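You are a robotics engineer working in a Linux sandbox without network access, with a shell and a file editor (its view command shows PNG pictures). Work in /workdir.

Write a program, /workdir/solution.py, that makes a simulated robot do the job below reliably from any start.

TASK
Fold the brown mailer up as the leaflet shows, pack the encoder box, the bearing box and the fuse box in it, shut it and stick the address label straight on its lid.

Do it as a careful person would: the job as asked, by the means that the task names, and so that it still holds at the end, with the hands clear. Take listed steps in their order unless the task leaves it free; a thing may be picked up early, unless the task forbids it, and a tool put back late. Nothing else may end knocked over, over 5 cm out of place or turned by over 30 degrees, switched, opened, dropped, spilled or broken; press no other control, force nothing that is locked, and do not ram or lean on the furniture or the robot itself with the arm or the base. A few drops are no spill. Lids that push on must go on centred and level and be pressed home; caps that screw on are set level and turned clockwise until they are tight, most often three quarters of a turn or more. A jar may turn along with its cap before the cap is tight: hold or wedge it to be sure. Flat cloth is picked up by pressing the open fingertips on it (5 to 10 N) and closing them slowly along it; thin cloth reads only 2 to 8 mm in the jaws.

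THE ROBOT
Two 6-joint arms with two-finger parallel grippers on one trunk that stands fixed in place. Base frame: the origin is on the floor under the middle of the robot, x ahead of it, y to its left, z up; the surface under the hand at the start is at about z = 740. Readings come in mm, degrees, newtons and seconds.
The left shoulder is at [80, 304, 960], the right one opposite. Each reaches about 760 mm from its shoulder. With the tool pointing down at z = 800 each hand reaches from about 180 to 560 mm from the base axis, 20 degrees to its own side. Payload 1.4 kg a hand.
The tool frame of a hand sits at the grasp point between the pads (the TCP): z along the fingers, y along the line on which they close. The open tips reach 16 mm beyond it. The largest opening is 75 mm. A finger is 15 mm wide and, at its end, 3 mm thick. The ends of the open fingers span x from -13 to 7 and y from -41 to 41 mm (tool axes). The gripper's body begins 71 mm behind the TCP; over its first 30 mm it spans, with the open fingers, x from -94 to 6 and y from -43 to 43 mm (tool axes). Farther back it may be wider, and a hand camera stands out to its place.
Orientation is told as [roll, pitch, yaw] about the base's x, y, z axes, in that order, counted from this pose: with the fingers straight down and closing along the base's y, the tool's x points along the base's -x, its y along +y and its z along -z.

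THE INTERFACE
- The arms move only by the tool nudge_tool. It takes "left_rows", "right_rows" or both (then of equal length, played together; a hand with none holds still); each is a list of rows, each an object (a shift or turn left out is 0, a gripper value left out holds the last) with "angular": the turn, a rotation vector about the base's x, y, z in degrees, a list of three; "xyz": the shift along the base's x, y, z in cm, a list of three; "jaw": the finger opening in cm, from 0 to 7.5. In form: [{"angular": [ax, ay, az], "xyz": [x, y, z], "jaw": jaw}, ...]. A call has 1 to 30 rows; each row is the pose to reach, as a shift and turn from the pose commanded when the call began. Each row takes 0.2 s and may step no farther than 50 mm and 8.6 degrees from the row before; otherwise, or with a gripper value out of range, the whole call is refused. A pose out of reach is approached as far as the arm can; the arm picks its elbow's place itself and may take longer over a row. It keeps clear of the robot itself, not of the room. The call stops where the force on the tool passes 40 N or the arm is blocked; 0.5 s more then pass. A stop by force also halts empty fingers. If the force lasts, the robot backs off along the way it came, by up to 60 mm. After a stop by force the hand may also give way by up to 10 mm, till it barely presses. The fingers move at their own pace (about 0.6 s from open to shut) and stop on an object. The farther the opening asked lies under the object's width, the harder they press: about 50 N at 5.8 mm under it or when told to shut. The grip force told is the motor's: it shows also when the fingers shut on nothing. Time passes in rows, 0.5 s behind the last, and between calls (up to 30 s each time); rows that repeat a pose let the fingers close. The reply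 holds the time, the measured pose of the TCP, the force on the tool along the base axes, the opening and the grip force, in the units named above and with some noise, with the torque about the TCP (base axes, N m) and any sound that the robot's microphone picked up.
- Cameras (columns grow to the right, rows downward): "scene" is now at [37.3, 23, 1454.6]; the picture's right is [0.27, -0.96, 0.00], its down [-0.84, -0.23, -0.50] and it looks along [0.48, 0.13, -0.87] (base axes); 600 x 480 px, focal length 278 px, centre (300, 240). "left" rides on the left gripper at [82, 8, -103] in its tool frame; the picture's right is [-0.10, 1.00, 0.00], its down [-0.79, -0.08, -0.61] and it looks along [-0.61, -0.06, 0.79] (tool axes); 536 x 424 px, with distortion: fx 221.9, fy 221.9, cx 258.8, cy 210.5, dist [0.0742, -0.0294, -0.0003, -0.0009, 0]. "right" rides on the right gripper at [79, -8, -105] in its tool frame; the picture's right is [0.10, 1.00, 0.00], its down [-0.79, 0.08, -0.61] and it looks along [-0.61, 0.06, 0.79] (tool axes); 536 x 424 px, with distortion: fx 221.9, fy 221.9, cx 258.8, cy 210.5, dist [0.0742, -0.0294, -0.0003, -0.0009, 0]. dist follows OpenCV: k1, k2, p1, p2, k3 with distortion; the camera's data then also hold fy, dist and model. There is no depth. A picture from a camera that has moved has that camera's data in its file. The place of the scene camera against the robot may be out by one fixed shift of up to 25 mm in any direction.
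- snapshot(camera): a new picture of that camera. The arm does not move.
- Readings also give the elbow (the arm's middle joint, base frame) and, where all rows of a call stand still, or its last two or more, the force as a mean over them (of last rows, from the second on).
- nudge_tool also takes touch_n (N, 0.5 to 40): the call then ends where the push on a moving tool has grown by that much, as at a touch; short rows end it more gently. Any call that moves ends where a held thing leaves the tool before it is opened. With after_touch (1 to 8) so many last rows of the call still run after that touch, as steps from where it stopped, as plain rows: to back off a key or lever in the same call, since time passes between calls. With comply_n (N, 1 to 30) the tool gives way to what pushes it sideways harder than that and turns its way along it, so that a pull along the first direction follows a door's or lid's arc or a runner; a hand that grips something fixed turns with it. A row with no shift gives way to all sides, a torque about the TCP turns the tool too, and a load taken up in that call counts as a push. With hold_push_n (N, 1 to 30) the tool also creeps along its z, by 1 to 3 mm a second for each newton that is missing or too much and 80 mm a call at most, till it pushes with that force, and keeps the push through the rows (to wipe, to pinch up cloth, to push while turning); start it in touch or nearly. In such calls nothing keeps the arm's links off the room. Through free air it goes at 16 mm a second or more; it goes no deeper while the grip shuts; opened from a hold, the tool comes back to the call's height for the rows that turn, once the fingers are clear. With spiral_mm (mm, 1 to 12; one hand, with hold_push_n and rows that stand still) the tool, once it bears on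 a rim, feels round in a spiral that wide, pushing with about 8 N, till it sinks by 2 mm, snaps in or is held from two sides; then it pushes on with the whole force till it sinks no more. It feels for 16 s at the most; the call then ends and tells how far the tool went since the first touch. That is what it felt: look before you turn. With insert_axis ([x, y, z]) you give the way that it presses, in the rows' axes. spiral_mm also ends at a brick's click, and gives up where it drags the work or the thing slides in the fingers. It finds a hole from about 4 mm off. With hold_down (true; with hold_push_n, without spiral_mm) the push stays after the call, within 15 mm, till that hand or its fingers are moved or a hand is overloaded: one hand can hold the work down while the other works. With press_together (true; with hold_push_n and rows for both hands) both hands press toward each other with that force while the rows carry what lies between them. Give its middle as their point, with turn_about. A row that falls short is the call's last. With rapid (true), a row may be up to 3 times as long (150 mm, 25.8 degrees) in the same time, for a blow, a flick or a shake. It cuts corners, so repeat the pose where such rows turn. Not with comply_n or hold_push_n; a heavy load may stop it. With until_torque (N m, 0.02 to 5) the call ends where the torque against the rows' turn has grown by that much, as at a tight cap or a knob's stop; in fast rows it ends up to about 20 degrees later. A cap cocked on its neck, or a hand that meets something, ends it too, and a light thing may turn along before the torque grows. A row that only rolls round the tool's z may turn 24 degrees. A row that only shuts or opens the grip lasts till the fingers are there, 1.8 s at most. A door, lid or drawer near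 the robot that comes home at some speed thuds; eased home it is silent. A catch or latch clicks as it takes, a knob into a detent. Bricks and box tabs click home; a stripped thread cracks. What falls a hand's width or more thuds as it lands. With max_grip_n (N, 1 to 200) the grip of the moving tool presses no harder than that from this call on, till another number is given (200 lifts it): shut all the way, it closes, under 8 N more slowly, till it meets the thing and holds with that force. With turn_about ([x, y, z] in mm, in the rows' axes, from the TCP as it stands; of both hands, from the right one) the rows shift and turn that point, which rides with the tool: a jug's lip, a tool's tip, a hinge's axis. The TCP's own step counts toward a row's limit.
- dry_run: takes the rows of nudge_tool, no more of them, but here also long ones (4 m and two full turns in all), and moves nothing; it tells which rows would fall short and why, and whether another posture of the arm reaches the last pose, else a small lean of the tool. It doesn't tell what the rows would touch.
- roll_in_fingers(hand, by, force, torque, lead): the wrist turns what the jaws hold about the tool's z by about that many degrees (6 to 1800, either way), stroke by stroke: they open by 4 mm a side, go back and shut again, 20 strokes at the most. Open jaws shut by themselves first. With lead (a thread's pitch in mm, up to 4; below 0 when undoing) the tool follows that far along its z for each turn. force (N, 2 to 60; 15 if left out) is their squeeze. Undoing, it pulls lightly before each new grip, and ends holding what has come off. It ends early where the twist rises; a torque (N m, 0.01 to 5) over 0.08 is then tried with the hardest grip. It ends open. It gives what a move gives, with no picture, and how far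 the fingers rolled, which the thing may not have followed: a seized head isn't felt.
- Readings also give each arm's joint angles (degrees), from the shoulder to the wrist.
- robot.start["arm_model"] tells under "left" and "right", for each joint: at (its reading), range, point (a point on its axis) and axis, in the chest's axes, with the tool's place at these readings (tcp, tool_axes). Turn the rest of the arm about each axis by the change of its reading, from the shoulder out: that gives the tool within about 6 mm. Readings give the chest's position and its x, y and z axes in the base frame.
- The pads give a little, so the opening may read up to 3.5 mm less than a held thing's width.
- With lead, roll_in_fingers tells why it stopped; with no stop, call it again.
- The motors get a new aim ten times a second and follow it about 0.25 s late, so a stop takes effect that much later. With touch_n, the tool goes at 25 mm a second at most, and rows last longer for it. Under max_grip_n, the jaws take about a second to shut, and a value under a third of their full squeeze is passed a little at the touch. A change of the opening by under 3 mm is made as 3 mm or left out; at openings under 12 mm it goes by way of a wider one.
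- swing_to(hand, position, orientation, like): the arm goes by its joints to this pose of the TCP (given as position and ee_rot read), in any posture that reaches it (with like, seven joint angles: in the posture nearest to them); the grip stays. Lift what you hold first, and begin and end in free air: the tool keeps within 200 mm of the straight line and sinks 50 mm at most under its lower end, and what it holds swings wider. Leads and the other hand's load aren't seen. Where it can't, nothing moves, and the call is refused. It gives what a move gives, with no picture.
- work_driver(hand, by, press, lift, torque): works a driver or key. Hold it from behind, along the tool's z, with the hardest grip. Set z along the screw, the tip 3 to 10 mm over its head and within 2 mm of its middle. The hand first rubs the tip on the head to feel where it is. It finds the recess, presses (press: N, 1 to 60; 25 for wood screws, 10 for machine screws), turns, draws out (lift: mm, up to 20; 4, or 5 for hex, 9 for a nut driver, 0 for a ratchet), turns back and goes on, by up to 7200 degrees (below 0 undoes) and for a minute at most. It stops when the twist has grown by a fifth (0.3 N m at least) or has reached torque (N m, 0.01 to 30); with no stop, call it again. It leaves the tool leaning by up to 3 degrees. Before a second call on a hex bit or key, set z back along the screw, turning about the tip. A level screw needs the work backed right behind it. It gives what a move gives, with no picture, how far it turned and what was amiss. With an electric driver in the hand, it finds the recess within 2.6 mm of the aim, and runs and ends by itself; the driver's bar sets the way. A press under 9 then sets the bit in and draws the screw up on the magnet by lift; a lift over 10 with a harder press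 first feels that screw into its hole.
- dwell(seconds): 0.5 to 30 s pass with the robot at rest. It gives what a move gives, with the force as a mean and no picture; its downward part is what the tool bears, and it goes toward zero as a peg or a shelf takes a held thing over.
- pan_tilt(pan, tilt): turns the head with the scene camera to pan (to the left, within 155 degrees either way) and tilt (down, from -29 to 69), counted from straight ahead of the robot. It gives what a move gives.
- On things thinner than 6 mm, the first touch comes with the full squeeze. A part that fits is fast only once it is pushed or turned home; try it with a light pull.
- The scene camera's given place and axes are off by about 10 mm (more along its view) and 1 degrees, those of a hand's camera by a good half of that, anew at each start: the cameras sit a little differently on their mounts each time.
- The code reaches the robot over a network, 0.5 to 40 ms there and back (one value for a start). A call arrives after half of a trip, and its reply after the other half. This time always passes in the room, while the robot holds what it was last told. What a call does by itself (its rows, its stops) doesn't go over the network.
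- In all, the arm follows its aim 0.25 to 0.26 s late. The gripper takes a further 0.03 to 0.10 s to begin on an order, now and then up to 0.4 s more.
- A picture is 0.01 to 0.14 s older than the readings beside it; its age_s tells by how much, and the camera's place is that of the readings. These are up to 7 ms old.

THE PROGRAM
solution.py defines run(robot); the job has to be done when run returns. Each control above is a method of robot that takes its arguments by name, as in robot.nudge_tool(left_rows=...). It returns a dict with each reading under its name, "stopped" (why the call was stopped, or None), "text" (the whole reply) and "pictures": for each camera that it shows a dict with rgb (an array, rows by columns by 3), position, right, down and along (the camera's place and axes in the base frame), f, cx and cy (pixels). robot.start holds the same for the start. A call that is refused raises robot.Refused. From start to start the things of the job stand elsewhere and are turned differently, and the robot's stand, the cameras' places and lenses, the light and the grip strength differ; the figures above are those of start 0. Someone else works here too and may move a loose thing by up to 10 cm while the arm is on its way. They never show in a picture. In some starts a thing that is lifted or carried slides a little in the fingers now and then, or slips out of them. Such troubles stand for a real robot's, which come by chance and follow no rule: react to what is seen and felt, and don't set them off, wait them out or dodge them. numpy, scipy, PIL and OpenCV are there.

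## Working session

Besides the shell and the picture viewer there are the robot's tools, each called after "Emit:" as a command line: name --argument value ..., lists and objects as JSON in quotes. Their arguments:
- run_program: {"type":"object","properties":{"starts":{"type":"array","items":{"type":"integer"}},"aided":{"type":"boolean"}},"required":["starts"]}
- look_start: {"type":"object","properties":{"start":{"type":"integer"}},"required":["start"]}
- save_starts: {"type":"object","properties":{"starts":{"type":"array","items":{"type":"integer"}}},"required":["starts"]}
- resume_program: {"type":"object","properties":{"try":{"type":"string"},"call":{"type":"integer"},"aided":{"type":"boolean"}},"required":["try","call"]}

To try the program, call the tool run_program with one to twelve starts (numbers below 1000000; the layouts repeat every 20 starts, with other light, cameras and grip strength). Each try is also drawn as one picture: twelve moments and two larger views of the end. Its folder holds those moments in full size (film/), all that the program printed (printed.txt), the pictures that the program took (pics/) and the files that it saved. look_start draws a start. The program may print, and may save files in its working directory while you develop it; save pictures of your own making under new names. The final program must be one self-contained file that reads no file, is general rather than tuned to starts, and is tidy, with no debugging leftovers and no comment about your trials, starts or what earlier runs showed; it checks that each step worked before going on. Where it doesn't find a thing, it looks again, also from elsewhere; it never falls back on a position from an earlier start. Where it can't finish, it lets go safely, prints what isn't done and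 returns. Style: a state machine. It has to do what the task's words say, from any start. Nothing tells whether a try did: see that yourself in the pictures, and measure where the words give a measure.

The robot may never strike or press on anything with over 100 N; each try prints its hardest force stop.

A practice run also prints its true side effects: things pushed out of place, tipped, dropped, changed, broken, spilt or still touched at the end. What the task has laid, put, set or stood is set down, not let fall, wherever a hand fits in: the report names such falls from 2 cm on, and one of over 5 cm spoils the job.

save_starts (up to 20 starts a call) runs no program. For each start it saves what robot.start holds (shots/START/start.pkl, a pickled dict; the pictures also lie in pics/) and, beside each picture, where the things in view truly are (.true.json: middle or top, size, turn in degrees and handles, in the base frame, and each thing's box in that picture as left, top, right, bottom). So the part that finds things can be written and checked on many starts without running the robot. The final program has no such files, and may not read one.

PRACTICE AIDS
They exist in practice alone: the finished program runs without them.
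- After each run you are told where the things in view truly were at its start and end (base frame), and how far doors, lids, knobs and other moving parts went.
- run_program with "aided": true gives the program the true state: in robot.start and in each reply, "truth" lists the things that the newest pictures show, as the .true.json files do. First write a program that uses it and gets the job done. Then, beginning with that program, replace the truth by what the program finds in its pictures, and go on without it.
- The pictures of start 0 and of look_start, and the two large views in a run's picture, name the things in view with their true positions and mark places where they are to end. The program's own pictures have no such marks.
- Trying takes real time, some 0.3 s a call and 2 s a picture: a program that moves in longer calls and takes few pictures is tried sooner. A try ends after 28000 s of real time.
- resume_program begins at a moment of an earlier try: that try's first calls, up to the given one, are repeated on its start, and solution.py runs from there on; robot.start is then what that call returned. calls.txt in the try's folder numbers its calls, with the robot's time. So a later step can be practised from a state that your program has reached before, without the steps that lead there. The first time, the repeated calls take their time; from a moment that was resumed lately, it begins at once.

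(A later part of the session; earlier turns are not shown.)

View /workdir/v/b.png

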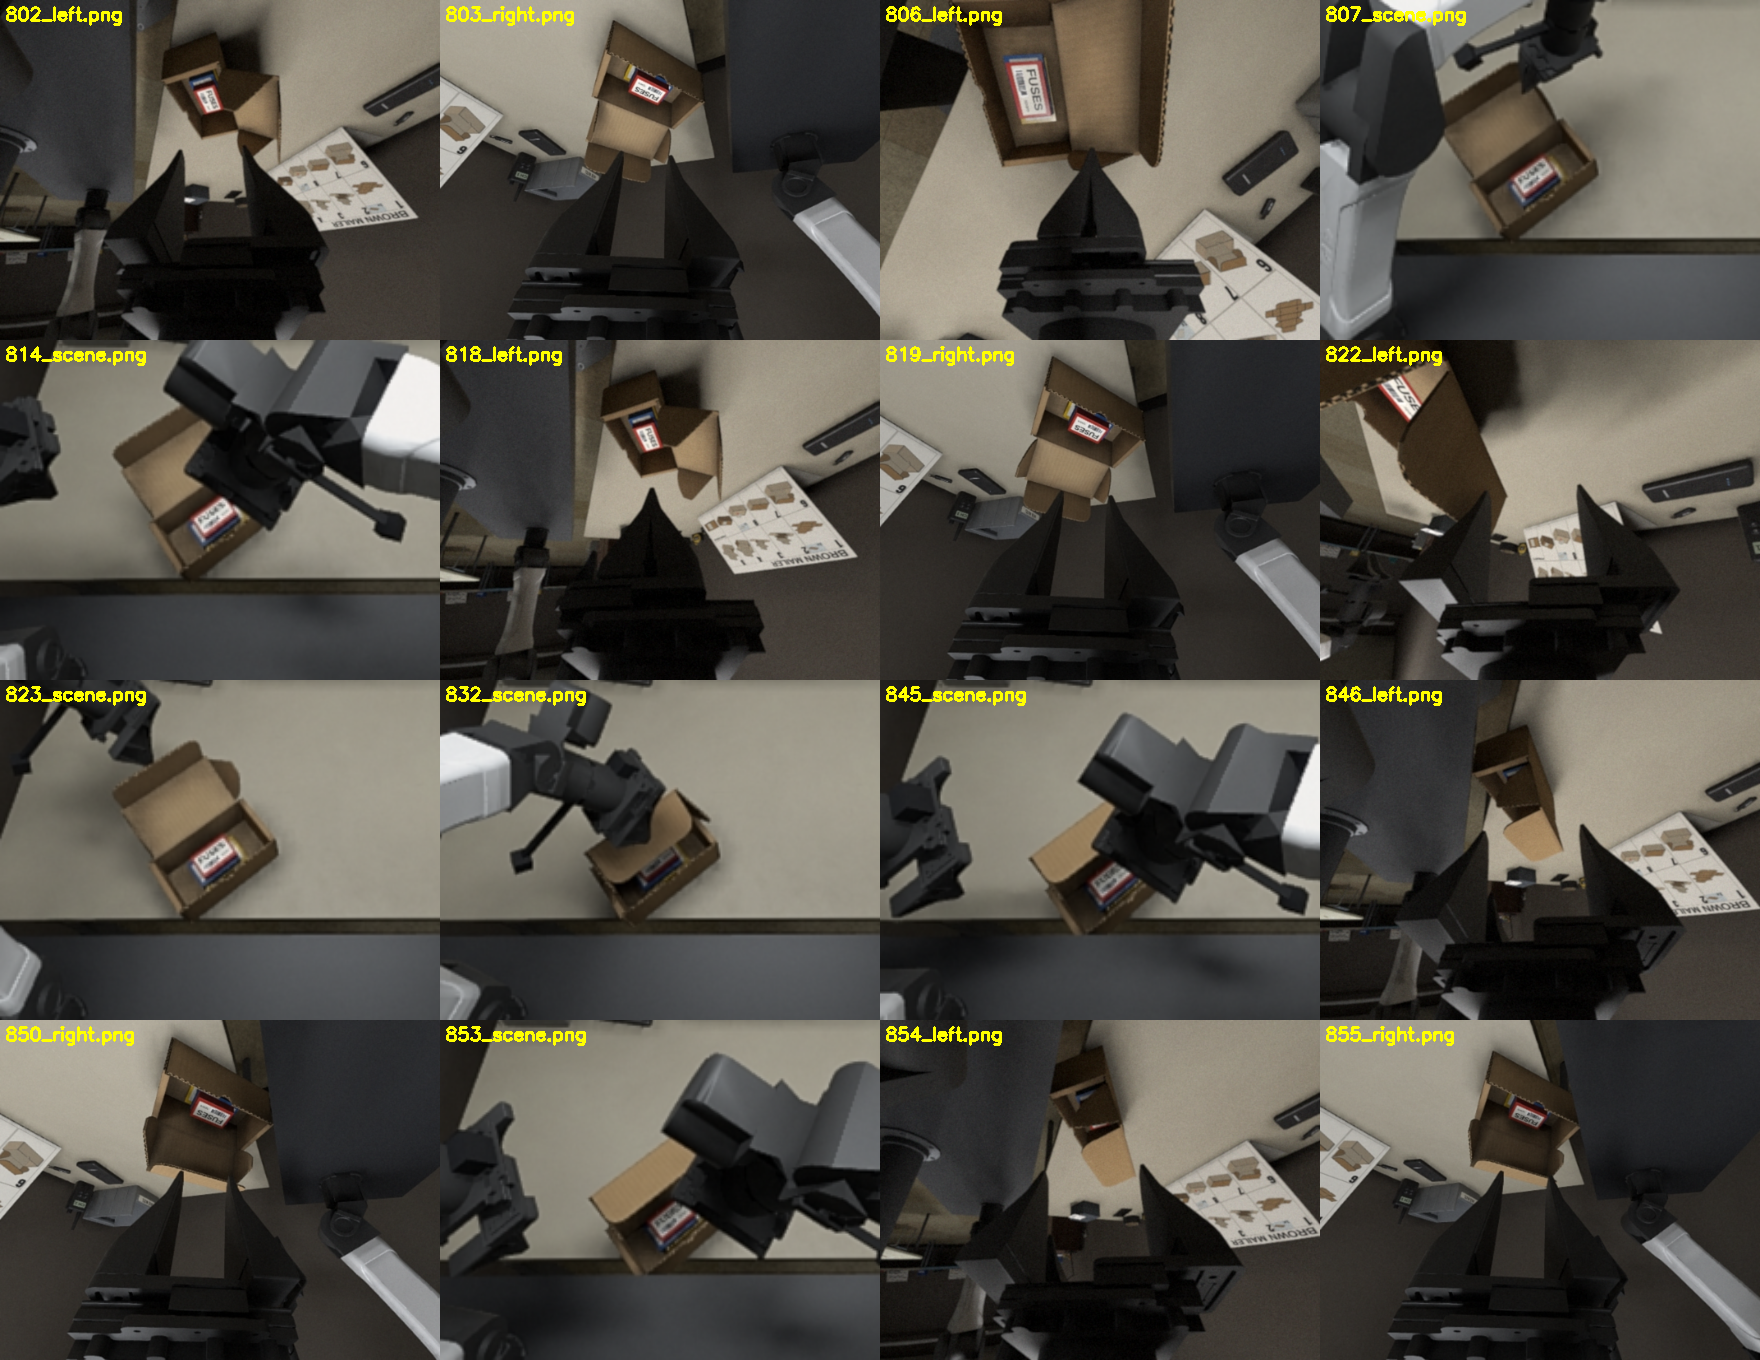

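```bash
cd /workdir && grep -n "wing" solution.py | cut -c1-200; grep -n "^def bend_wing" -A32 solution.py; grep -n "^def grips_for" -A28 solution.py; grep -n "^SHUT_LID" -B8 -A8 solution.py; ls *.py *.sh | tr '\n' ' '; ls runs/175_start146
```

```text
159:        swing = np.degrees(np.arcsin(np.clip(aside(along), -1, 1)))
170:        roll = np.degrees(np.arctan2(aside(across) * cosd(swing) - forward * sind(swing), -upward))
172:        return np.stack([s * azimuth, q2, q3 - 100 * np.maximum(c - 1, 0), pitch - q2 - q3 + 90, 90 - s * swing, s * roll], -1)
331:        gap, swing = b.minus(a), np.abs(self.link.inverse(b) - self.link.inverse(a)).max()
332:        return int(max(np.linalg.norm(gap[:3]) / ROW_MM, np.linalg.norm(gap[3:]) / ROW_DEG, min(swing / ROW_JOINT_DEG, 6))) + 1
717:        Panel(("wing", s), "lid", (s * WING_HINGE, 0), s * X, [(s * x, y) for x, y in WING])]
870:PIXEL_NOISE = 2.0       # of one border point, allowing for the errors that its neighbours share
1160:    The wall rises by so many degrees under the push. At the back the hand ducks under the lid's wing."""
1363:def fold_wing(rig, mailer, s):
1364:    """Folds a wing of the upright lid right over, so that it springs back no farther than square."""
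1368:        frame = mailer.bent({"lid": mailer["lid"] + give, ("wing", s): angle}).frame(("wing", s))
1421:def ease_wing(rig, mailer, s, to=91):
1422:    """Pushes a wing that stands too far in back out; from that side it hardly springs."""
1424:        frame = mailer.bent({("wing", s): angle}).frame(("wing", s))
1427:    arm, angle = rig.left, mailer["wing", s]
1574:    """The height at which the closed fingers meet a level face near a point, and so stop following their command."""
2235:WINGS = {("wing", s): (None, 4) for s in (-1, 1)}
2245:    *[Work(f"fold the {SIDES[s > 0]} wing", (380, 55, -87), functools.partial(fold_wing, s=s),
2246:           {("wing", s): (92, 7), "lid": (0, 7), FRONT: (90, 3)}, lambda m, s=s: m["wing", s] > 85) for s in (1, -1)],
2250:SHUT = {"lid": (91, 3), "tuck": (88, 1), ("wing", -1): (90, 1), ("wing", 1): (90, 1)}
2356:        self.watch([Guess(rig.mailer, {"lid": 3, "tuck": 2, ("wing", -1): 4, ("wing", 1): 4})])
2365:                if self.rig.mailer["wing", s] > 96.5:
2366:                    work = Work("ease the wing", OPEN, functools.partial(ease_wing, s=s), {("wing", s): (89, 6)})
2143:def grips_for(rig, mailer):
2144-    """The ways in which the hands can move the mailer in its present shape."""
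2145-    locked = [s for s in (-1, 1) if mailer.locked(s)]
2146-    both = [(arm, s) for arm in rig.arms.values() for s in (-1, 1)]
2147-    if mailer["lid"] > 70 or (mailer["lid"] > -20 and mailer["tuck"] > 45):
2148-        return []
2149-    if len(locked) == 2 and mailer[FRONT] > 70:
2150-        return [WallGrip(rig, arm, front_grip(s)) for arm, s in both]
2151-    if locked:
2152-        return [WallGrip(rig, arm, wall_grip(side, s)) for arm, s in both for side in locked]
2153-    return [FrontPinch(rig, arm, s) for arm, s in both] if mailer[FRONT] > 32 else [Drag(rig)]
2154-
2155-
2156-@functools.cache
2157-def neighbours():
2158-    """The pairs of neighbouring PLACES and the way between them."""
2159-    index, pairs = np.arange(len(PLACES), dtype=np.int32).reshape(PLACES_SHAPE), []
2160-    for offset in np.array(list(np.ndindex(3, 3, 3))[:13]) - 1:
2161-        a, b = index.ravel(), np.roll(index, offset, (0, 1, 2)).ravel()
2162-        near = (np.abs(PLACES[a, :2] - PLACES[b, :2]) <= GRID_STEP[:2]).all(1)
2163-        pairs.append((a[near], b[near], np.full(near.sum(), np.linalg.norm(offset * [15, 15, 25]))))
2164-    return [np.concatenate(column) for column in zip(*pairs)]
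2165-
2166-
2167-def way_to(rig, mailer, goal_cost):
2168-    """The cheapest way to a good place: its whole cost, the first grip and the places along which that leads."""
2169-    grips, count, edges = grips_for(rig, mailer), len(PLACES), []
2170-    if not grips:
2171-        return np.inf, None, None
2244-         lambda m: m[BACK] > 85 and m[FRONT] > 74),
2245-    *[Work(f"fold the {SIDES[s > 0]} wing", (380, 55, -87), functools.partial(fold_wing, s=s),
2246-           {("wing", s): (92, 7), "lid": (0, 7), FRONT: (90, 3)}, lambda m, s=s: m["wing", s] > 85) for s in (1, -1)],
2247-    Work("open the lid", OPEN, open_lid, {"lid": (-38, 10), "tuck": (None, 6), **WINGS}, lambda m: m["lid"] < -25),
2248-    Work("bend the tuck flap", OPEN, bend_tuck, {"lid": (-57, 7), "tuck": (64, 9), **WINGS},
2249-         lambda m: m["lid"] < -47 and m["tuck"] > 57)]
2250-SHUT = {"lid": (91, 3), "tuck": (88, 1), ("wing", -1): (90, 1), ("wing", 1): (90, 1)}
2251-NOT_SHUT = [{"lid": (lid, 10), "tuck": (tuck, 10)} for lid, tuck in ((70, 104), (43, 60), (0, 78), (-35, 80))]
2252:SHUT_LID = Work("shut the lid", OPEN, shut, SHUT, lambda m: m["lid"] > 65 or (m["lid"] > 45 and m["tuck"] > 95), NOT_SHUT)
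2253-PRESS_LID = Work("press the lid home", OPEN, press_lid, SHUT, lambda m: m["lid"] > 81, NOT_SHUT[:2])
2254-LIFT_LID = Work("lift the lid", OPEN, lift_lid, {"lid": (-5, 14), "tuck": (70, 10), **WINGS}, lambda m: m["lid"] < 15)
2255-FAVOUR = 25.0       # the merit by which a mishap must fit better than the outcome that is expected
2256-WORK_ZONE = np.array([380.0, 85.0])
2257-PACK_LEANS = (18, 15, 22, 26, 30)
2258-CALIBRATION_VIEWS = [(0, 0, 0, 290), (-45, 0, -25, 230), (-100, 15, 0, 290), (-90, -30, -15, 200), (-20, -35, 0, 230),
2259-                     (30, 0, -15, 260), (0, -10, 10, 190)]          # yaw, two tilts and the distance
2260-
cal1.py cal2.py cal3.py cal4.py cal5.py cam.py ck.py e1.py ears.py ed.py ends.py exp.py exp_arm.py expbase.py fake.py final.sh fit0.py fk.sh kin.py lay.py lg.sh lib0.py mk.sh p.sh shuts.py solution.py st.py t1.py t10.py t11.py t12.py t13.py t14.py t15.py t16.py t17.py t18.py t19.py t2.py t20.py t21.py t22.py t23.py t24.py t25.py t26.py t27.py t28.py t29.py t3.py t30.py t31.py t32.py t33.py t34.py t35.py t36.py t37.py t38.py t39.py t4.py t40.py t41.py t42.py t43.py t44.py t45.py t46.py t47.py t48.py t49.py t5.py t50.py t51.py t52.py t6.py t7.py t8.py t9.py vt.py calls.txt
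film
film.png
pics
printed.txt
solution.py
```

```bash
cd /workdir && grep -l "ease the wing" runs/*/printed.txt | tail -20; for f in $(grep -l "ease the wing" runs/*/printed.txt | tail -12); do echo $f; grep -B3 -A4 "ease the wing" $f | cut -c1-260; done; sed -n 1363,1392p solution.py; grep -n "^def touch" -A14 solution.py; grep -n "    def watch" -A22 solution.py;  grep -n "    def observe" -A32 solution.py; grep -n "^WING\b\|^WING_HINGE\|WING =" solution.py; grep -n "^class Guess" -A14 solution.py
```

```text
def fold_wing(rig, mailer, s):
    """Folds a wing of the upright lid right over, so that it springs back no farther than square."""
    arm = rig.right if s > 0 else rig.left

    def behind(angle, give, radius, back, out, gap, push):
        frame = mailer.bent({"lid": mailer["lid"] + give, ("wing", s): angle}).frame(("wing", s))
        axes = leaning(mailer, back, s * out, -s * X)
        return touch(frame, (s * (WING_HINGE + radius), LID_HINGE + 48), axes, gap=gap, push=push)

    over = [(0, 0, 48, 6, 40, 20, 0), (0, 0, 48, 6, 40, 0, 0), (25, 8, 49, 4, 42, 0, 1.8), (65, 5, 49, 0, 44, 0, 1.8),
            (105, -2, 48, -8, 47, 0, 1.3), (145, -6, 45, -21, 50, 0, 1.2), (176, -14, 42, -28, 50, 0, 1.7)]
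    back = [(140, -4, 46, -15, 49, 0, 0), (80, 0, 48, 0, 45, 8, 0)]
    start = behind(*over[0]).pose
    take_wall(rig, rig.other(arm), mailer.pose * front_grip(-s), 2)
    rig.reach(arm, start.shifted(-30 * start.R[:, 2]), 0)
    rig.go(arm, start, mm=15)
    rig.play({arm: [behind(*row) for row in blend(over, 4)]}, 6)
    rig.play({arm: [behind(*row) for row in blend(over[-1:] + back, 4)]})
    rig.go(arm, arm.goal.shifted(-35 * arm.goal.R[:, 2]))
    leave_wall(rig, rig.other(arm))


def open_lid(rig, mailer, most=-80):
    """Hooks the tuck flap from the side and bends the lid back."""
    def hook(angle, gap=0.0, push=0.0):
        frame = mailer.bent({"lid": angle, "tuck": mailer["tuck"] + max(angle - mailer["lid"], -25) / 5}).frame("tuck")
        R = leaning(mailer, np.interp(angle, (-60, 0), (0, -12)), np.interp(angle, (-60, 0), (-25, -44)))
        return touch(frame, (-55, TUCK_HINGE + 32), R, 1, gap, push)

    start = hook(mailer["lid"], 20).pose
1316:def touch(frame, point, R, face=-1, gap=0.0, push=0.0):
1317-    """The step that brings the closed fingers' ends onto a panel's outer (-1) or inner (1) face."""
1318-    gap += CARD / 2 + np.abs(frame.R[:, 2] @ R[:, :2]) @ [8, 3]
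1319-    return Step(Pose(frame([*point, face * gap - CARD / 2]) - R @ TIP, R), 0, -face * push * frame.R[:, 2])
1320-
1321-
1322-def press(rig, arm, point, R, force, drop=25, jaw=0):
1323-    """Sets the fingers down on a point and keeps them pressed there."""
1324-    pose = Pose(point - R @ TIP, R)
1325-    rig.reach(arm, pose.shifted(Z * drop), jaw)
1326-    steps = line(arm.goal, pose.shifted(Z * 12), mm=20) + line(pose.shifted(Z * 12), pose.shifted(-3 * Z), mm=8)
1327-    rig.play({arm: steps + [Step(steps[-1].pose, push=-Z * force * k) for k in (0.5, 1)]}, 1)
1328-
1329-
1330-def let_go(rig, arm, height=30):
2485:    def watch(self, guesses=None, shift=3.0):
2486-        """Takes the free hands to where they see the mailer from either side, and observes it."""
2487-        rig = self.rig
2488-        arms = [arm for arm in rig.arms.values() if not len(arm.load)]
2489-        middle = rig.mailer.locate(CORNERS, CORNER_PANEL).mean(0)
2490-        for arm in sorted(arms, key=lambda arm: arm.goal.p[2]):
2491-            rig.reach(arm, vantage(rig, arm, middle, facing(63 * arm.link.sign, 27), 380), settle=1)
2492-            if arm.stopped:
2493-                rig.resync(arm)
2494-        self.observe(arms, guesses, shift)
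2495-
2496-    def search(self, arm, finder, centres):
2497-        """Looks for a thing with the scene camera, then with a hand's from place to place."""
2498-        rig = self.rig
2499-        self.park()
2500-        if found := finder(rig.overview()):
2501-            return found
2502-        for centre in centres:
2503-            heading = np.degrees(np.arctan2(*(centre - arm.link.root[:2])[::-1]))
2504-            rig.reach(arm, vantage(rig, arm, np.r_[centre, TABLE], facing(heading, 5), 300), settle=2)
2505-            if found := finder(rig.look(arm)):
2506-                return found
2507-        raise Trouble("a thing is nowhere to be seen")
2468:    def observe(self, arms, guesses=None, shift=3.0):
2469-        """Finds the mailer anew, and the loose boxes too."""
2470-        rig = self.rig
2471-        overview = rig.overview()
2472-        self.views = [rig.look(arm) for arm in arms] + [overview]
2473-        rig.mailer = self.fitted(self.views, guesses or [Guess(rig.mailer)], shift).mailer
2474-        boxes = {name: find_box(overview, name, Block(box.size, box.place)) or box for name, box in rig.table.boxes.items()}
2475-        rig.table.update(rig.table.label, boxes)
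2476-
2477-    def still_there(self, arm):
2478-        """Tells by a glance from where a hand is whether the mailer lies as it was last seen."""
2479-        rig = self.rig
2480-        seen = rig.glance(Guess(rig.mailer), [arm])
2481-        if seen and np.abs(seen.place - rig.mailer.place).max() < 7:
2482-            rig.mailer = seen
2483-        return rig.mailer is seen
2484-
2485-    def watch(self, guesses=None, shift=3.0):
2486-        """Takes the free hands to where they see the mailer from either side, and observes it."""
2487-        rig = self.rig
2488-        arms = [arm for arm in rig.arms.values() if not len(arm.load)]
2489-        middle = rig.mailer.locate(CORNERS, CORNER_PANEL).mean(0)
2490-        for arm in sorted(arms, key=lambda arm: arm.goal.p[2]):
2491-            rig.reach(arm, vantage(rig, arm, middle, facing(63 * arm.link.sign, 27), 380), settle=1)
2492-            if arm.stopped:
2493-                rig.resync(arm)
2494-        self.observe(arms, guesses, shift)
2495-
2496-    def search(self, arm, finder, centres):
2497-        """Looks for a thing with the scene camera, then with a hand's from place to place."""
2498-        rig = self.rig
2499-        self.park()
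2500-        if found := finder(rig.overview()):
690:WING = [(77, 122), (90, 124), (105, 130), (120, 140), (133, 153), (140.7, 161), (140.7, 180.5), (77, 202.5)]
```

```bash
cd /workdir && python3 - <<'E'
import cv2,glob,numpy as np
P='runs/175_start146/pics/'
ims=[]
for f,(y0,y1,x0,x1) in [('803_right',(20,240,150,370)),('819_right',(20,240,150,370)),('806_left',(100,300,140,340)),('807_scene',(200,330,180,310)),('823_scene',(210,340,180,310)),('832_scene',(220,350,180,310))]:
    im=cv2.imread(P+f+'.png')[y0:y1,x0:x1]
    im=cv2.resize(cv2.convertScaleAbs(im,alpha=1.5),(520,520),interpolation=cv2.INTER_CUBIC)
    cv2.putText(im,f,(5,20),0,0.6,(0,255,255),2); ims.append(im)
cv2.imwrite('v/b.png',np.vstack([np.hstack(ims[i:i+3]) for i in range(0,len(ims),3)]))
E
```

```text
(no output)
```

View /workdir/v/b.png

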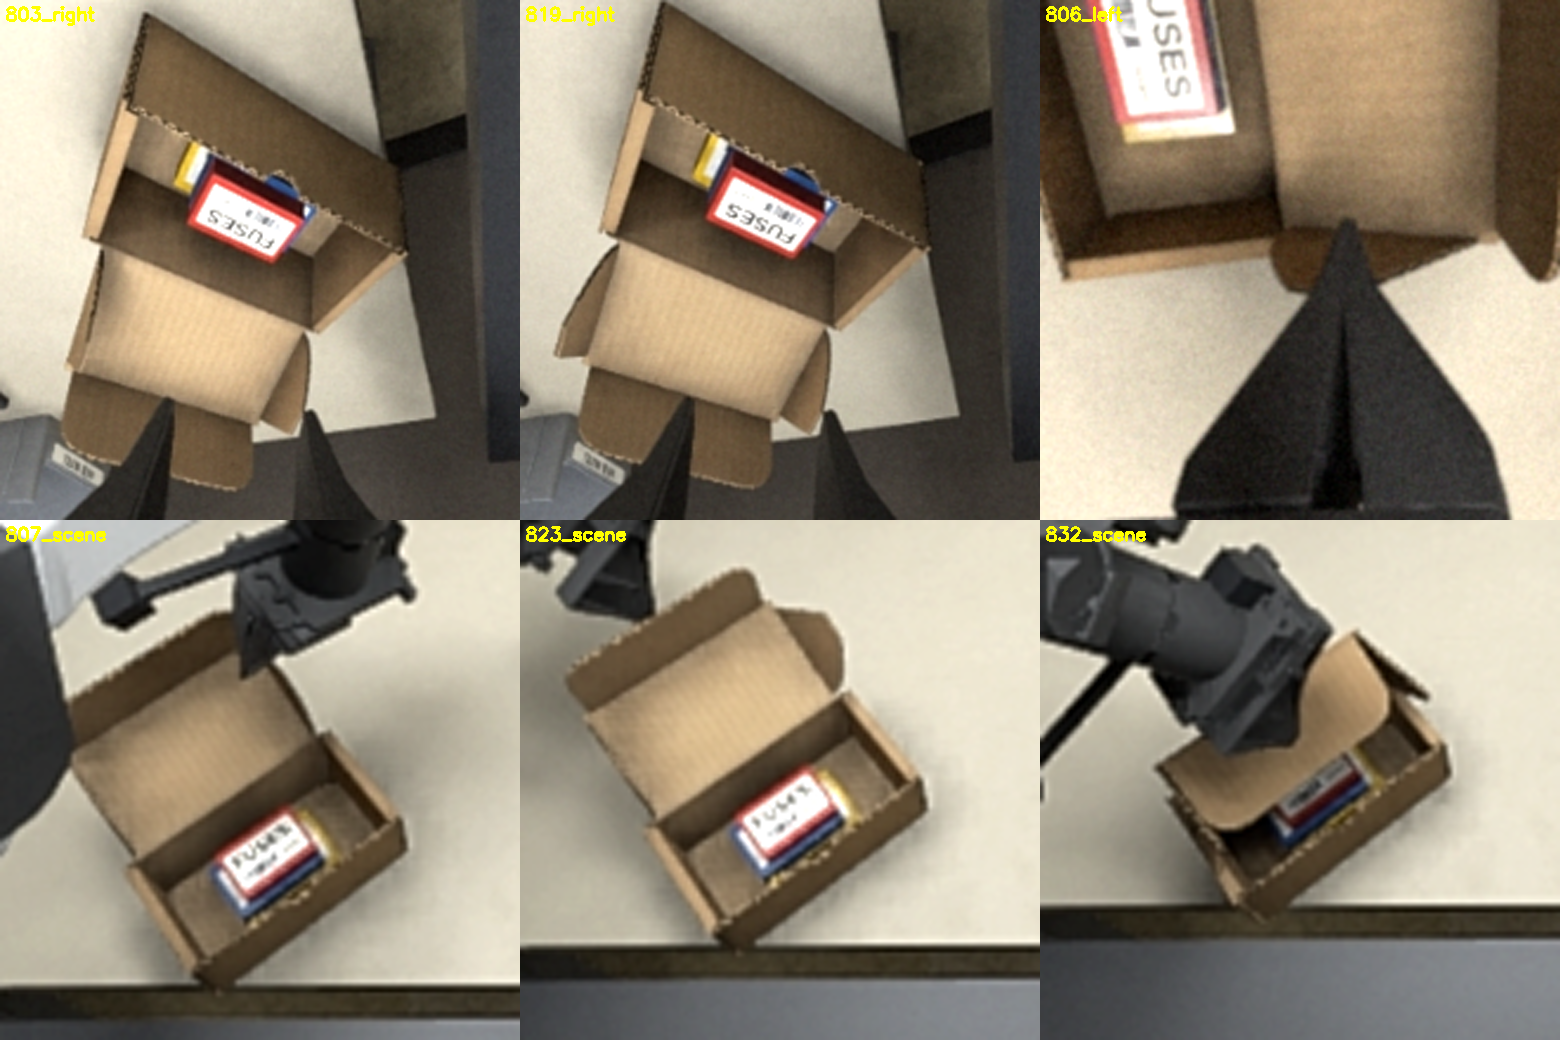

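```bash
cd /workdir && grep -il "ease" runs/*/printed.txt | tail; grep -l "def ease_wing" runs/*/solution.py | cut -d/ -f2 | tr '\n' ' '; echo; cat shuts.py | head -30; for d in $(ls -d runs/17[145]_*); do echo -n "$d: "; awk '{print substr($4,1,1)}' $d/calls.txt | tr -d '\n' | tail -c 135; echo; done
```

```text
runs/008_start4/printed.txt
runs/009_start4/printed.txt
runs/010_start4/printed.txt
runs/011_start4/printed.txt
runs/014_start4/printed.txt
runs/077_start4/printed.txt
runs/079_start4/printed.txt
runs/082_start4/printed.txt
runs/143_start4/printed.txt
runs/144_start4/printed.txt
143_start4 144_start4 148_start0 148_start4 148_start7 149_start0 149_start2 149_start3 149_start5 149_start6 149_start8 150_start6 151_start5 152_start1 152_start2 152_start3 152_start5 152_start6 153_start0 153_start1 153_start2 154_start0 155_start1 155_start12 155_start15 155_start2 155_start7 156_start0 156_start1 156_start2 156_start3 156_start4 156_start5 156_start6 156_start7 157_start1 158_start10 158_start11 158_start12 158_start13 158_start14 158_start15 158_start16 158_start17 158_start18 158_start19 158_start8 158_start9 159_start10 159_start11 159_start12 159_start13 159_start14 159_start16 159_start18 159_start8 160_start0 160_start3 161_start3 162_start21 162_start22 162_start26 162_start27 162_start34 162_start35 162_start37 162_start39 163_start26 164_start26 165_start26 166_start26 167_start26 168_start26 169_start26 170_start28 170_start30 170_start31 170_start32 170_start33 170_start36 170_start38 170_start42 171_start100 171_start101 171_start103 171_start104 171_start105 171_start106 171_start107 171_start109 174_start114 174_start115 174_start117 174_start119 174_start121 174_start122 174_start124 174_start130 175_start137 175_start140 175_start146 175_start148 175_start152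 175_start153 175_start156 175_start158 
import re,sys,glob
for f in sorted(sum([glob.glob(f'runs/{r}_start*/log.txt') for r in sys.argv[1:]],[])):
    st={}; cur=[]
    for ln in open(f):
        if 'SEE' not in ln:
            for k,v in re.findall(r'(?<![/\w])(Lid|T)=(-?\d+)(?![/\d])',ln): st[k]=int(v)
        m=re.match(r' \[(\d+)\] shut: l\[(\S+)\] e\[(-?\d+),(-?\d+),(-?\d+)\]',ln)
        if m: cur.append(f"{st['Lid']}/{st['T']}({m[4]},{m[5]})")
        if cur and 'rise:' in ln: print(f.split('/')[1],cur[0].split('(')[0],*cur[3:11],'->',st['Lid']); cur=[]
runs/171_start100: nnnsdddssnsnnnnnssnnnnnnnsssnnssnnnnnnnnsnnnnnnnnnnnnsssnnssnnnnnnssssnnsnsnnnnnnnnnnnnnnnsnnsnnnnnnnnnnnnnnnnsssnnnnnnnnnnnnnnnnnnnnnn
runs/171_start101: nnnnsssnsnnnnnssnnnnnnnsdddssnnssnnnnnnnnsnnnnnnnnnnnnsssnnssnnnnnnssssnnsnsnnnnnnnnnnnnnnsnnsnnnnnnnnnnnnnnnnsssnnnnnnnnnnnnnnnnnnnnnn
runs/171_start103: snnnnnssnnnnnnnsssnnnnnnnnsssnnssnnnnnnnnsnnnnnnnnnnnnsssnnssnnnnnnssssnnsnsnnnnnnnnnnnnnnsnnsnnnnnnnnnnnnnnnnsssnnnnnnnnnnnnnnnnnnnnnn
runs/171_start104: nnsssnsnsnnnnnssnnnnnnnsssnnssnnnnnnnnsnnnnnnnnnnnnsssnnssnnnnnnssdddssnnsnsnnnnnnnnnnnnnnsnnsnnnnnnnnnnnnnnnnsssnnnnnnnnnnnnnnnnnnnnnn
runs/171_start105: sndddsnnnnnssnnnnnnnsssnndddssnnnnnnnnsnnnnnnnnnnnnssdddsnnssnnnnnnssssnnsnsnnnnnnnnnnnnnnsnnsnnnnnnnnnnnnnnnnsssnnnnnnnnnnnnnnnnnnnnnn
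runs/171_start106: nnnnsssnsnsnnnnnssnnnnnnnsssnnssnnnnnnnnsnnnnnnnnnnnnsssnnssnnnnnnssssnnsnsnnnnnnnnnnnnnnnsnnsnnnnnnnnnnnnnnnnsssnnnnnnnnnnnnnnnnnnnnnn
runs/171_start107: nnnssnnnnnnnsdddssnndddssnnnnnnnnsnnnnnnnnnnnnsssnndddssnnnnnnsdsdddssnnsnsnnnnnnnnnnnnnnnsnnsnnnnnnnnnnnnnnnnsssnnnnnnnnnnnnnnnnnnnnnn
runs/171_start109: nnnssnnnnnnnsssnnnnnnnnsssnnssnnnnnnnnsnnnnnnnnnnnnsssnnssnnnnnnssssnnsnsnnnnnnnnnnnnnnsnndddsnnnnnnnnnnnnnnnnsssnnnnnnnnnnnnnnnnnnnnnn
runs/174_start114: nnnnnnsssnsnnnnnssnnnnnnnsssnnssnnnnnnnnsnnnnnnnnnnnnsssnnssnnnnnnssssnnsnsnnnnnnnnnnnnnnsnndsnnnnnnnnnnnnnnnnsssnnnnnnnnnnnnnnnnnnnnnn
runs/174_start115: dddsndddsnnnnnsdddsnnnnnnnsssnnssnnnnnnnnsnnnnnnnnnnnnsssnnssnnnnnnssssnnsnsnnnnnnnnnnnnnnsnnsnnnnnnnnnnnnnnnnsssnnnnnnnnnnnnnnnnnnnnnn
runs/174_start117: ssnndddssnnssddsnnsssnnssnnsssnnsssnnddssnnssdddsnnsssnnssnnsssnnsssnnssnnsssnnsssnnssnnsssnnsssnndddssnnssdddsnnsssnndssnnssddsnnsssnn
runs/174_start119: snndddsnnnnnssnnnnnnnsssnnssnnnnnnnnsnnnnnnnnnnnnsssnnddssnnnnnnssssnnsndddsnnnnnnnnnnnnnnsnnsnnnnnnnnnnnnnnnnsssnnnnnnnnnnnnnnnnnnnnnn
runs/174_start121: nnnnnssnnnnnnnsdddsdddsnnssnnnnnnnnsnnnnnnnnnnnnsssnndddssnnnnnnssssnnsnsnnnnnnnnnnnnnnsnndddsnnnnnnnnnnnnnnnnsssnnnnnnnnnnnnnnnnnnnnnn
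runs/174_start122: nnnnssnnnnnnnsssnndddssnnnnnnnnsnnnnnnnnnnnnsssnndddssnnnnnnssdssnnsndddsnnnnnnnnnnnnnnsnndddsnnnnnnnnnnnnnnnnsssnnnnnnnnnnnnnnnnnnnnnn
runs/174_start124: sddsndddsnnnnnssnnnnnnnsdddssnnssnnnnnnnnsnnnnnnnnnnnnsssnnssnnnnnnssssnnsnsnnnnnnnnnnnnnnsnnsnnnnnnnnnnnnnnnnsssnnnnnnnnnnnnnnnnnnnnnn
runs/174_start130: nnnnnnsssnsnnnnnssnnnnnnnsssnndssnnnnnnnnsnnnnnnnnnnnnsssnnssnnnnnnssssnnsnsnnnnnnnnnnnnnnsnnsnnnnnnnnnnnnnnnnsssnnnnnnnnnnnnnnnnnnnnnn
runs/175_start137: nssnnnnnnnsssnnssnnnnnnnnsnnnnnnnnnnnnssdddsnndddssnnnnnnssdddssnnsnsnnnnnnnnnnnnnnnsnndddsnnnnnnnnnnnnnnnnsdddssnnnnnnnnnnnnnnnnnnnnnn
runs/175_start140: nnnssnnnnnnnssdsnnnnnnnnsssnnssnnnnnnnnsnnnnnnnnnnnnsssnnssnnnnnnssssnnsnsnnnnnnnnnnnnnnnsnndsnnnnnnnnnnnnnnnnsssnnnnnnnnnnnnnnnnnnnnnn
runs/175_start146: snnnnnsdddsnnnnnnnsssnsnnnnnssnnnnnnnsssnnnnnnnnsssnnssnnnnnnsdddssnnssnnnnnnnnsnnnnnnnnnnnnssdddsnnsssnnsssnnsssnnsssnnsssnnsssnnsssnn
runs/175_start148: sssnsnnnnnssnnnnnnnssdddsnnssnnnnnnnnsnnnnnnnnnnnnsssnndddssnnnnnnssssnnsnsnnnnnnnnnnnnnnnsnnsnnnnnnnnnnnnnnnnsssnnnnnnnnnnnnnnnnnnnnnn
runs/175_start152: ndddsnnnnnssnnnnnnnsssnnssnnnnnnnnsnnnnnnnnnnnnssdddsnnssnnnnnnssdddssnnsnsnnnnnnnnnnnnnnnsnnsnnnnnnnnnnnnnnnnsssnnnnnnnnnnnnnnnnnnnnnn
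runs/175_start153: nnnssnnnnnnnsssnnnnnnnnsssnnssnnnnnnnnsnnnnnnnnnnnnsssnnssnnnnnnsdddsssnnsnsnnnnnnnnnnnnnnsnnsnnnnnnnnnnnnnnnnsssnnnnnnnnnnnnnnnnnnnnnn
runs/175_start156: nnnssnnnnnnnsssnndddssnnnnnnnnsnnnnnnnnnnnnssdsnndddssnnnnnnssssnnsndddsnnnnnnnnnnnnnnsnndddsnnnnnnnnnnnnnnnnssdsnnnnnnnnnnnnnnnnnnnnnn
runs/175_start158: sndddsnnnnnssnnnnnnnsssnnssnnnnnnnnsnnnnnnnnnnnnsssnndddssnnnnnnssssnnsnsnnnnnnnnnnnnnnsnnsnnnnnnnnnnnnnnnnsdddssnnnnnnnnnnnnnnnnnnnnnn
```

```bash
cd /workdir && grep -c "ease_wing" runs/*/log.txt | grep -v ":0"; for f in $(grep -l "ease_wing" runs/*/log.txt); do echo "== $f"; grep -B4 -A4 "ease_wing" $f | cut -c1-230 | head -32; done 2>/dev/null | head -150
```

```text
runs/152_start5/log.txt:3
== runs/152_start5/log.txt
   box 601_left fuse box (array([416.1,  32.3, 128.7]), 775, 0.69) ([411.0, 35.0, 783.0], 129.0, 0)
   box 602_right fuse box (array([415.7,  40.1, 128. ]), 775, 0.83) ([411.0, 35.0, 783.0], 129.0, 0)
== shut  call 602 t=1084 real=1851 M[407.  31. -51.] F=90 B=89 Lid=-52 T=60 Lo=90 Lt=90 Li=90 Lfe=89 Lbe=89 Lw=93 Ro=90 Rt=88 Ri=91 Rfe=89 Rbe=89 Rw=92
 [606] SEE 2v 702/741 d[2.9 1.4 0.3] Li=96/90! Lfe=87/89 Lbe=87/89 Rt=86/88 Ri=94/91 Rfe=86/89 Rbe=87/89
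 [608] ease_wing: l[-53,61,137] e[-4,1,0] w0.0  |l 
 [609] ease_wing: l[-74,56,139] e[-5,-2,-1] w0.0 M[407.  31. -51.] Lw=83 |l f-:Lw-1@[8,-1,-2] f+:Lw-1@[7,7,-4]
 [610] ease_wing: l[-50,63,181] e[5,3,2] w0.0  |l 
 [615] SEE 3v 1142/1239 d[3.  0.9 0.3] Li=97/90! Lfe=87/89 Lbe=87/89 Lw=86/83 Rt=86/88 Ri=94/91 Rfe=86/89 Rbe=87/89
   WAY cost 347 best goal 11@[380.  45. -50.] ('WallGrip', 'right', array([ 34. , -46.5,  65.5])) [ 380.   45. -410.]
 [618] take_wall: r[29,-47,51] e[-1,0,1] w13.6  |r 
 [619] take_wall: r[30,-47,50] e[0,0,1] w2.8  |r f-:F0 f+:F-0@[6,0,-7]
```

```bash
cd /workdir && grep -m3 -B6 "\] shut: " runs/170_start28/log.txt | cut -c1-330 | head -24; grep -h -i "wing" runs/143_start4/printed.txt runs/144_start4/printed.txt | head -12 | cut -c1-250
```

```text
 [738] leave_box: l[1,3,107] e[1,0,-1] w47.2  |l 
 [739] pack: l[-189,-19,112] e[1,-2,-1] w47.2  |l 
 [744] SEE 3v 1052/1066 d[-6.5 -7.1 -0.3] Rw=94/92
   box 743_left fuse box (array([ 402.9,   45.3, -399.8]), 775) ([410.0, 58.0, 783.0], 139.0, 0)
== shut  call 744 t=1251 real=1911 M[406.  57. -41.] F=89 B=89 Lid=-56 T=65 Lo=90 Lt=91 Li=89 Lfe=89 Lbe=89 Lw=94 Ro=90 Rt=91 Ri=88 Rfe=89 Rbe=89 Rw=92
 [748] GLANCE True d[  -6.5   -6.4 -360.3]
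 [750] shut: l[2,161,151] e[3,-2,-4] w70.2  |l f-:T2@[9,-51,-13]
--
 [760] follow: l[1,-19,92] e[1,-5,4] w38.5 M[398.  48. -39.] Lid=57 |l f-:T1 f+:Lid-1
 [761] follow: l[4,-22,97] e[7,5,8] w50.0 M[403.  50. -37.] Lid=52 T=111 |l f+:Lid-1
 [762] follow: l[3,-31,93] e[6,5,4] w62.3 M[403.  50. -37.] Lid=59 T=110 |l f+:Lid-1
 [763] follow: l[0,-38,88] e[3,7,0] w74.5 M[403.  50. -37.] Lid=70 T=105 |l f+:Lid-1
 [764] follow: l[0,-40,80] e[3,6,1] w74.2 M[402.  49. -37.] Lid=83 T=96 |l f+:Lid0
 [765] follow: l[0,-41,73] e[3,5,0] w74.2 M[402.  49. -37.] Lid=92 T=88 |l f+:Lid1
 [766] shut: l[0,-41,73] e[3,5,0] w74.5  |l f+:Lid1
[339] ease_wing: l[-47.3  72.6 132.3] e[-1.1 -0.7 -0.6] w0 M[378.  55. -50.]  |l  |r 
[340] ease_wing: l[-68.4  72.1 136.8] e[ 1.   0.7 -0.1] w0 M[378.  55. -50.] Lw=87 |l f-:Lw0@[9,-2,-3] f+:Lw-0@[8,3,-4] |r 
[341] ease_wing: l[-55.7  71.2 132.3] e[-2.6 -1.6 -1.5] w0 M[378.  55. -50.]  |l  |r 
[342] ease_wing: l[-48.7  73.9 176.8] e[4.  0.8 2.8] w0 M[378.  55. -50.]  |l  |r 
```

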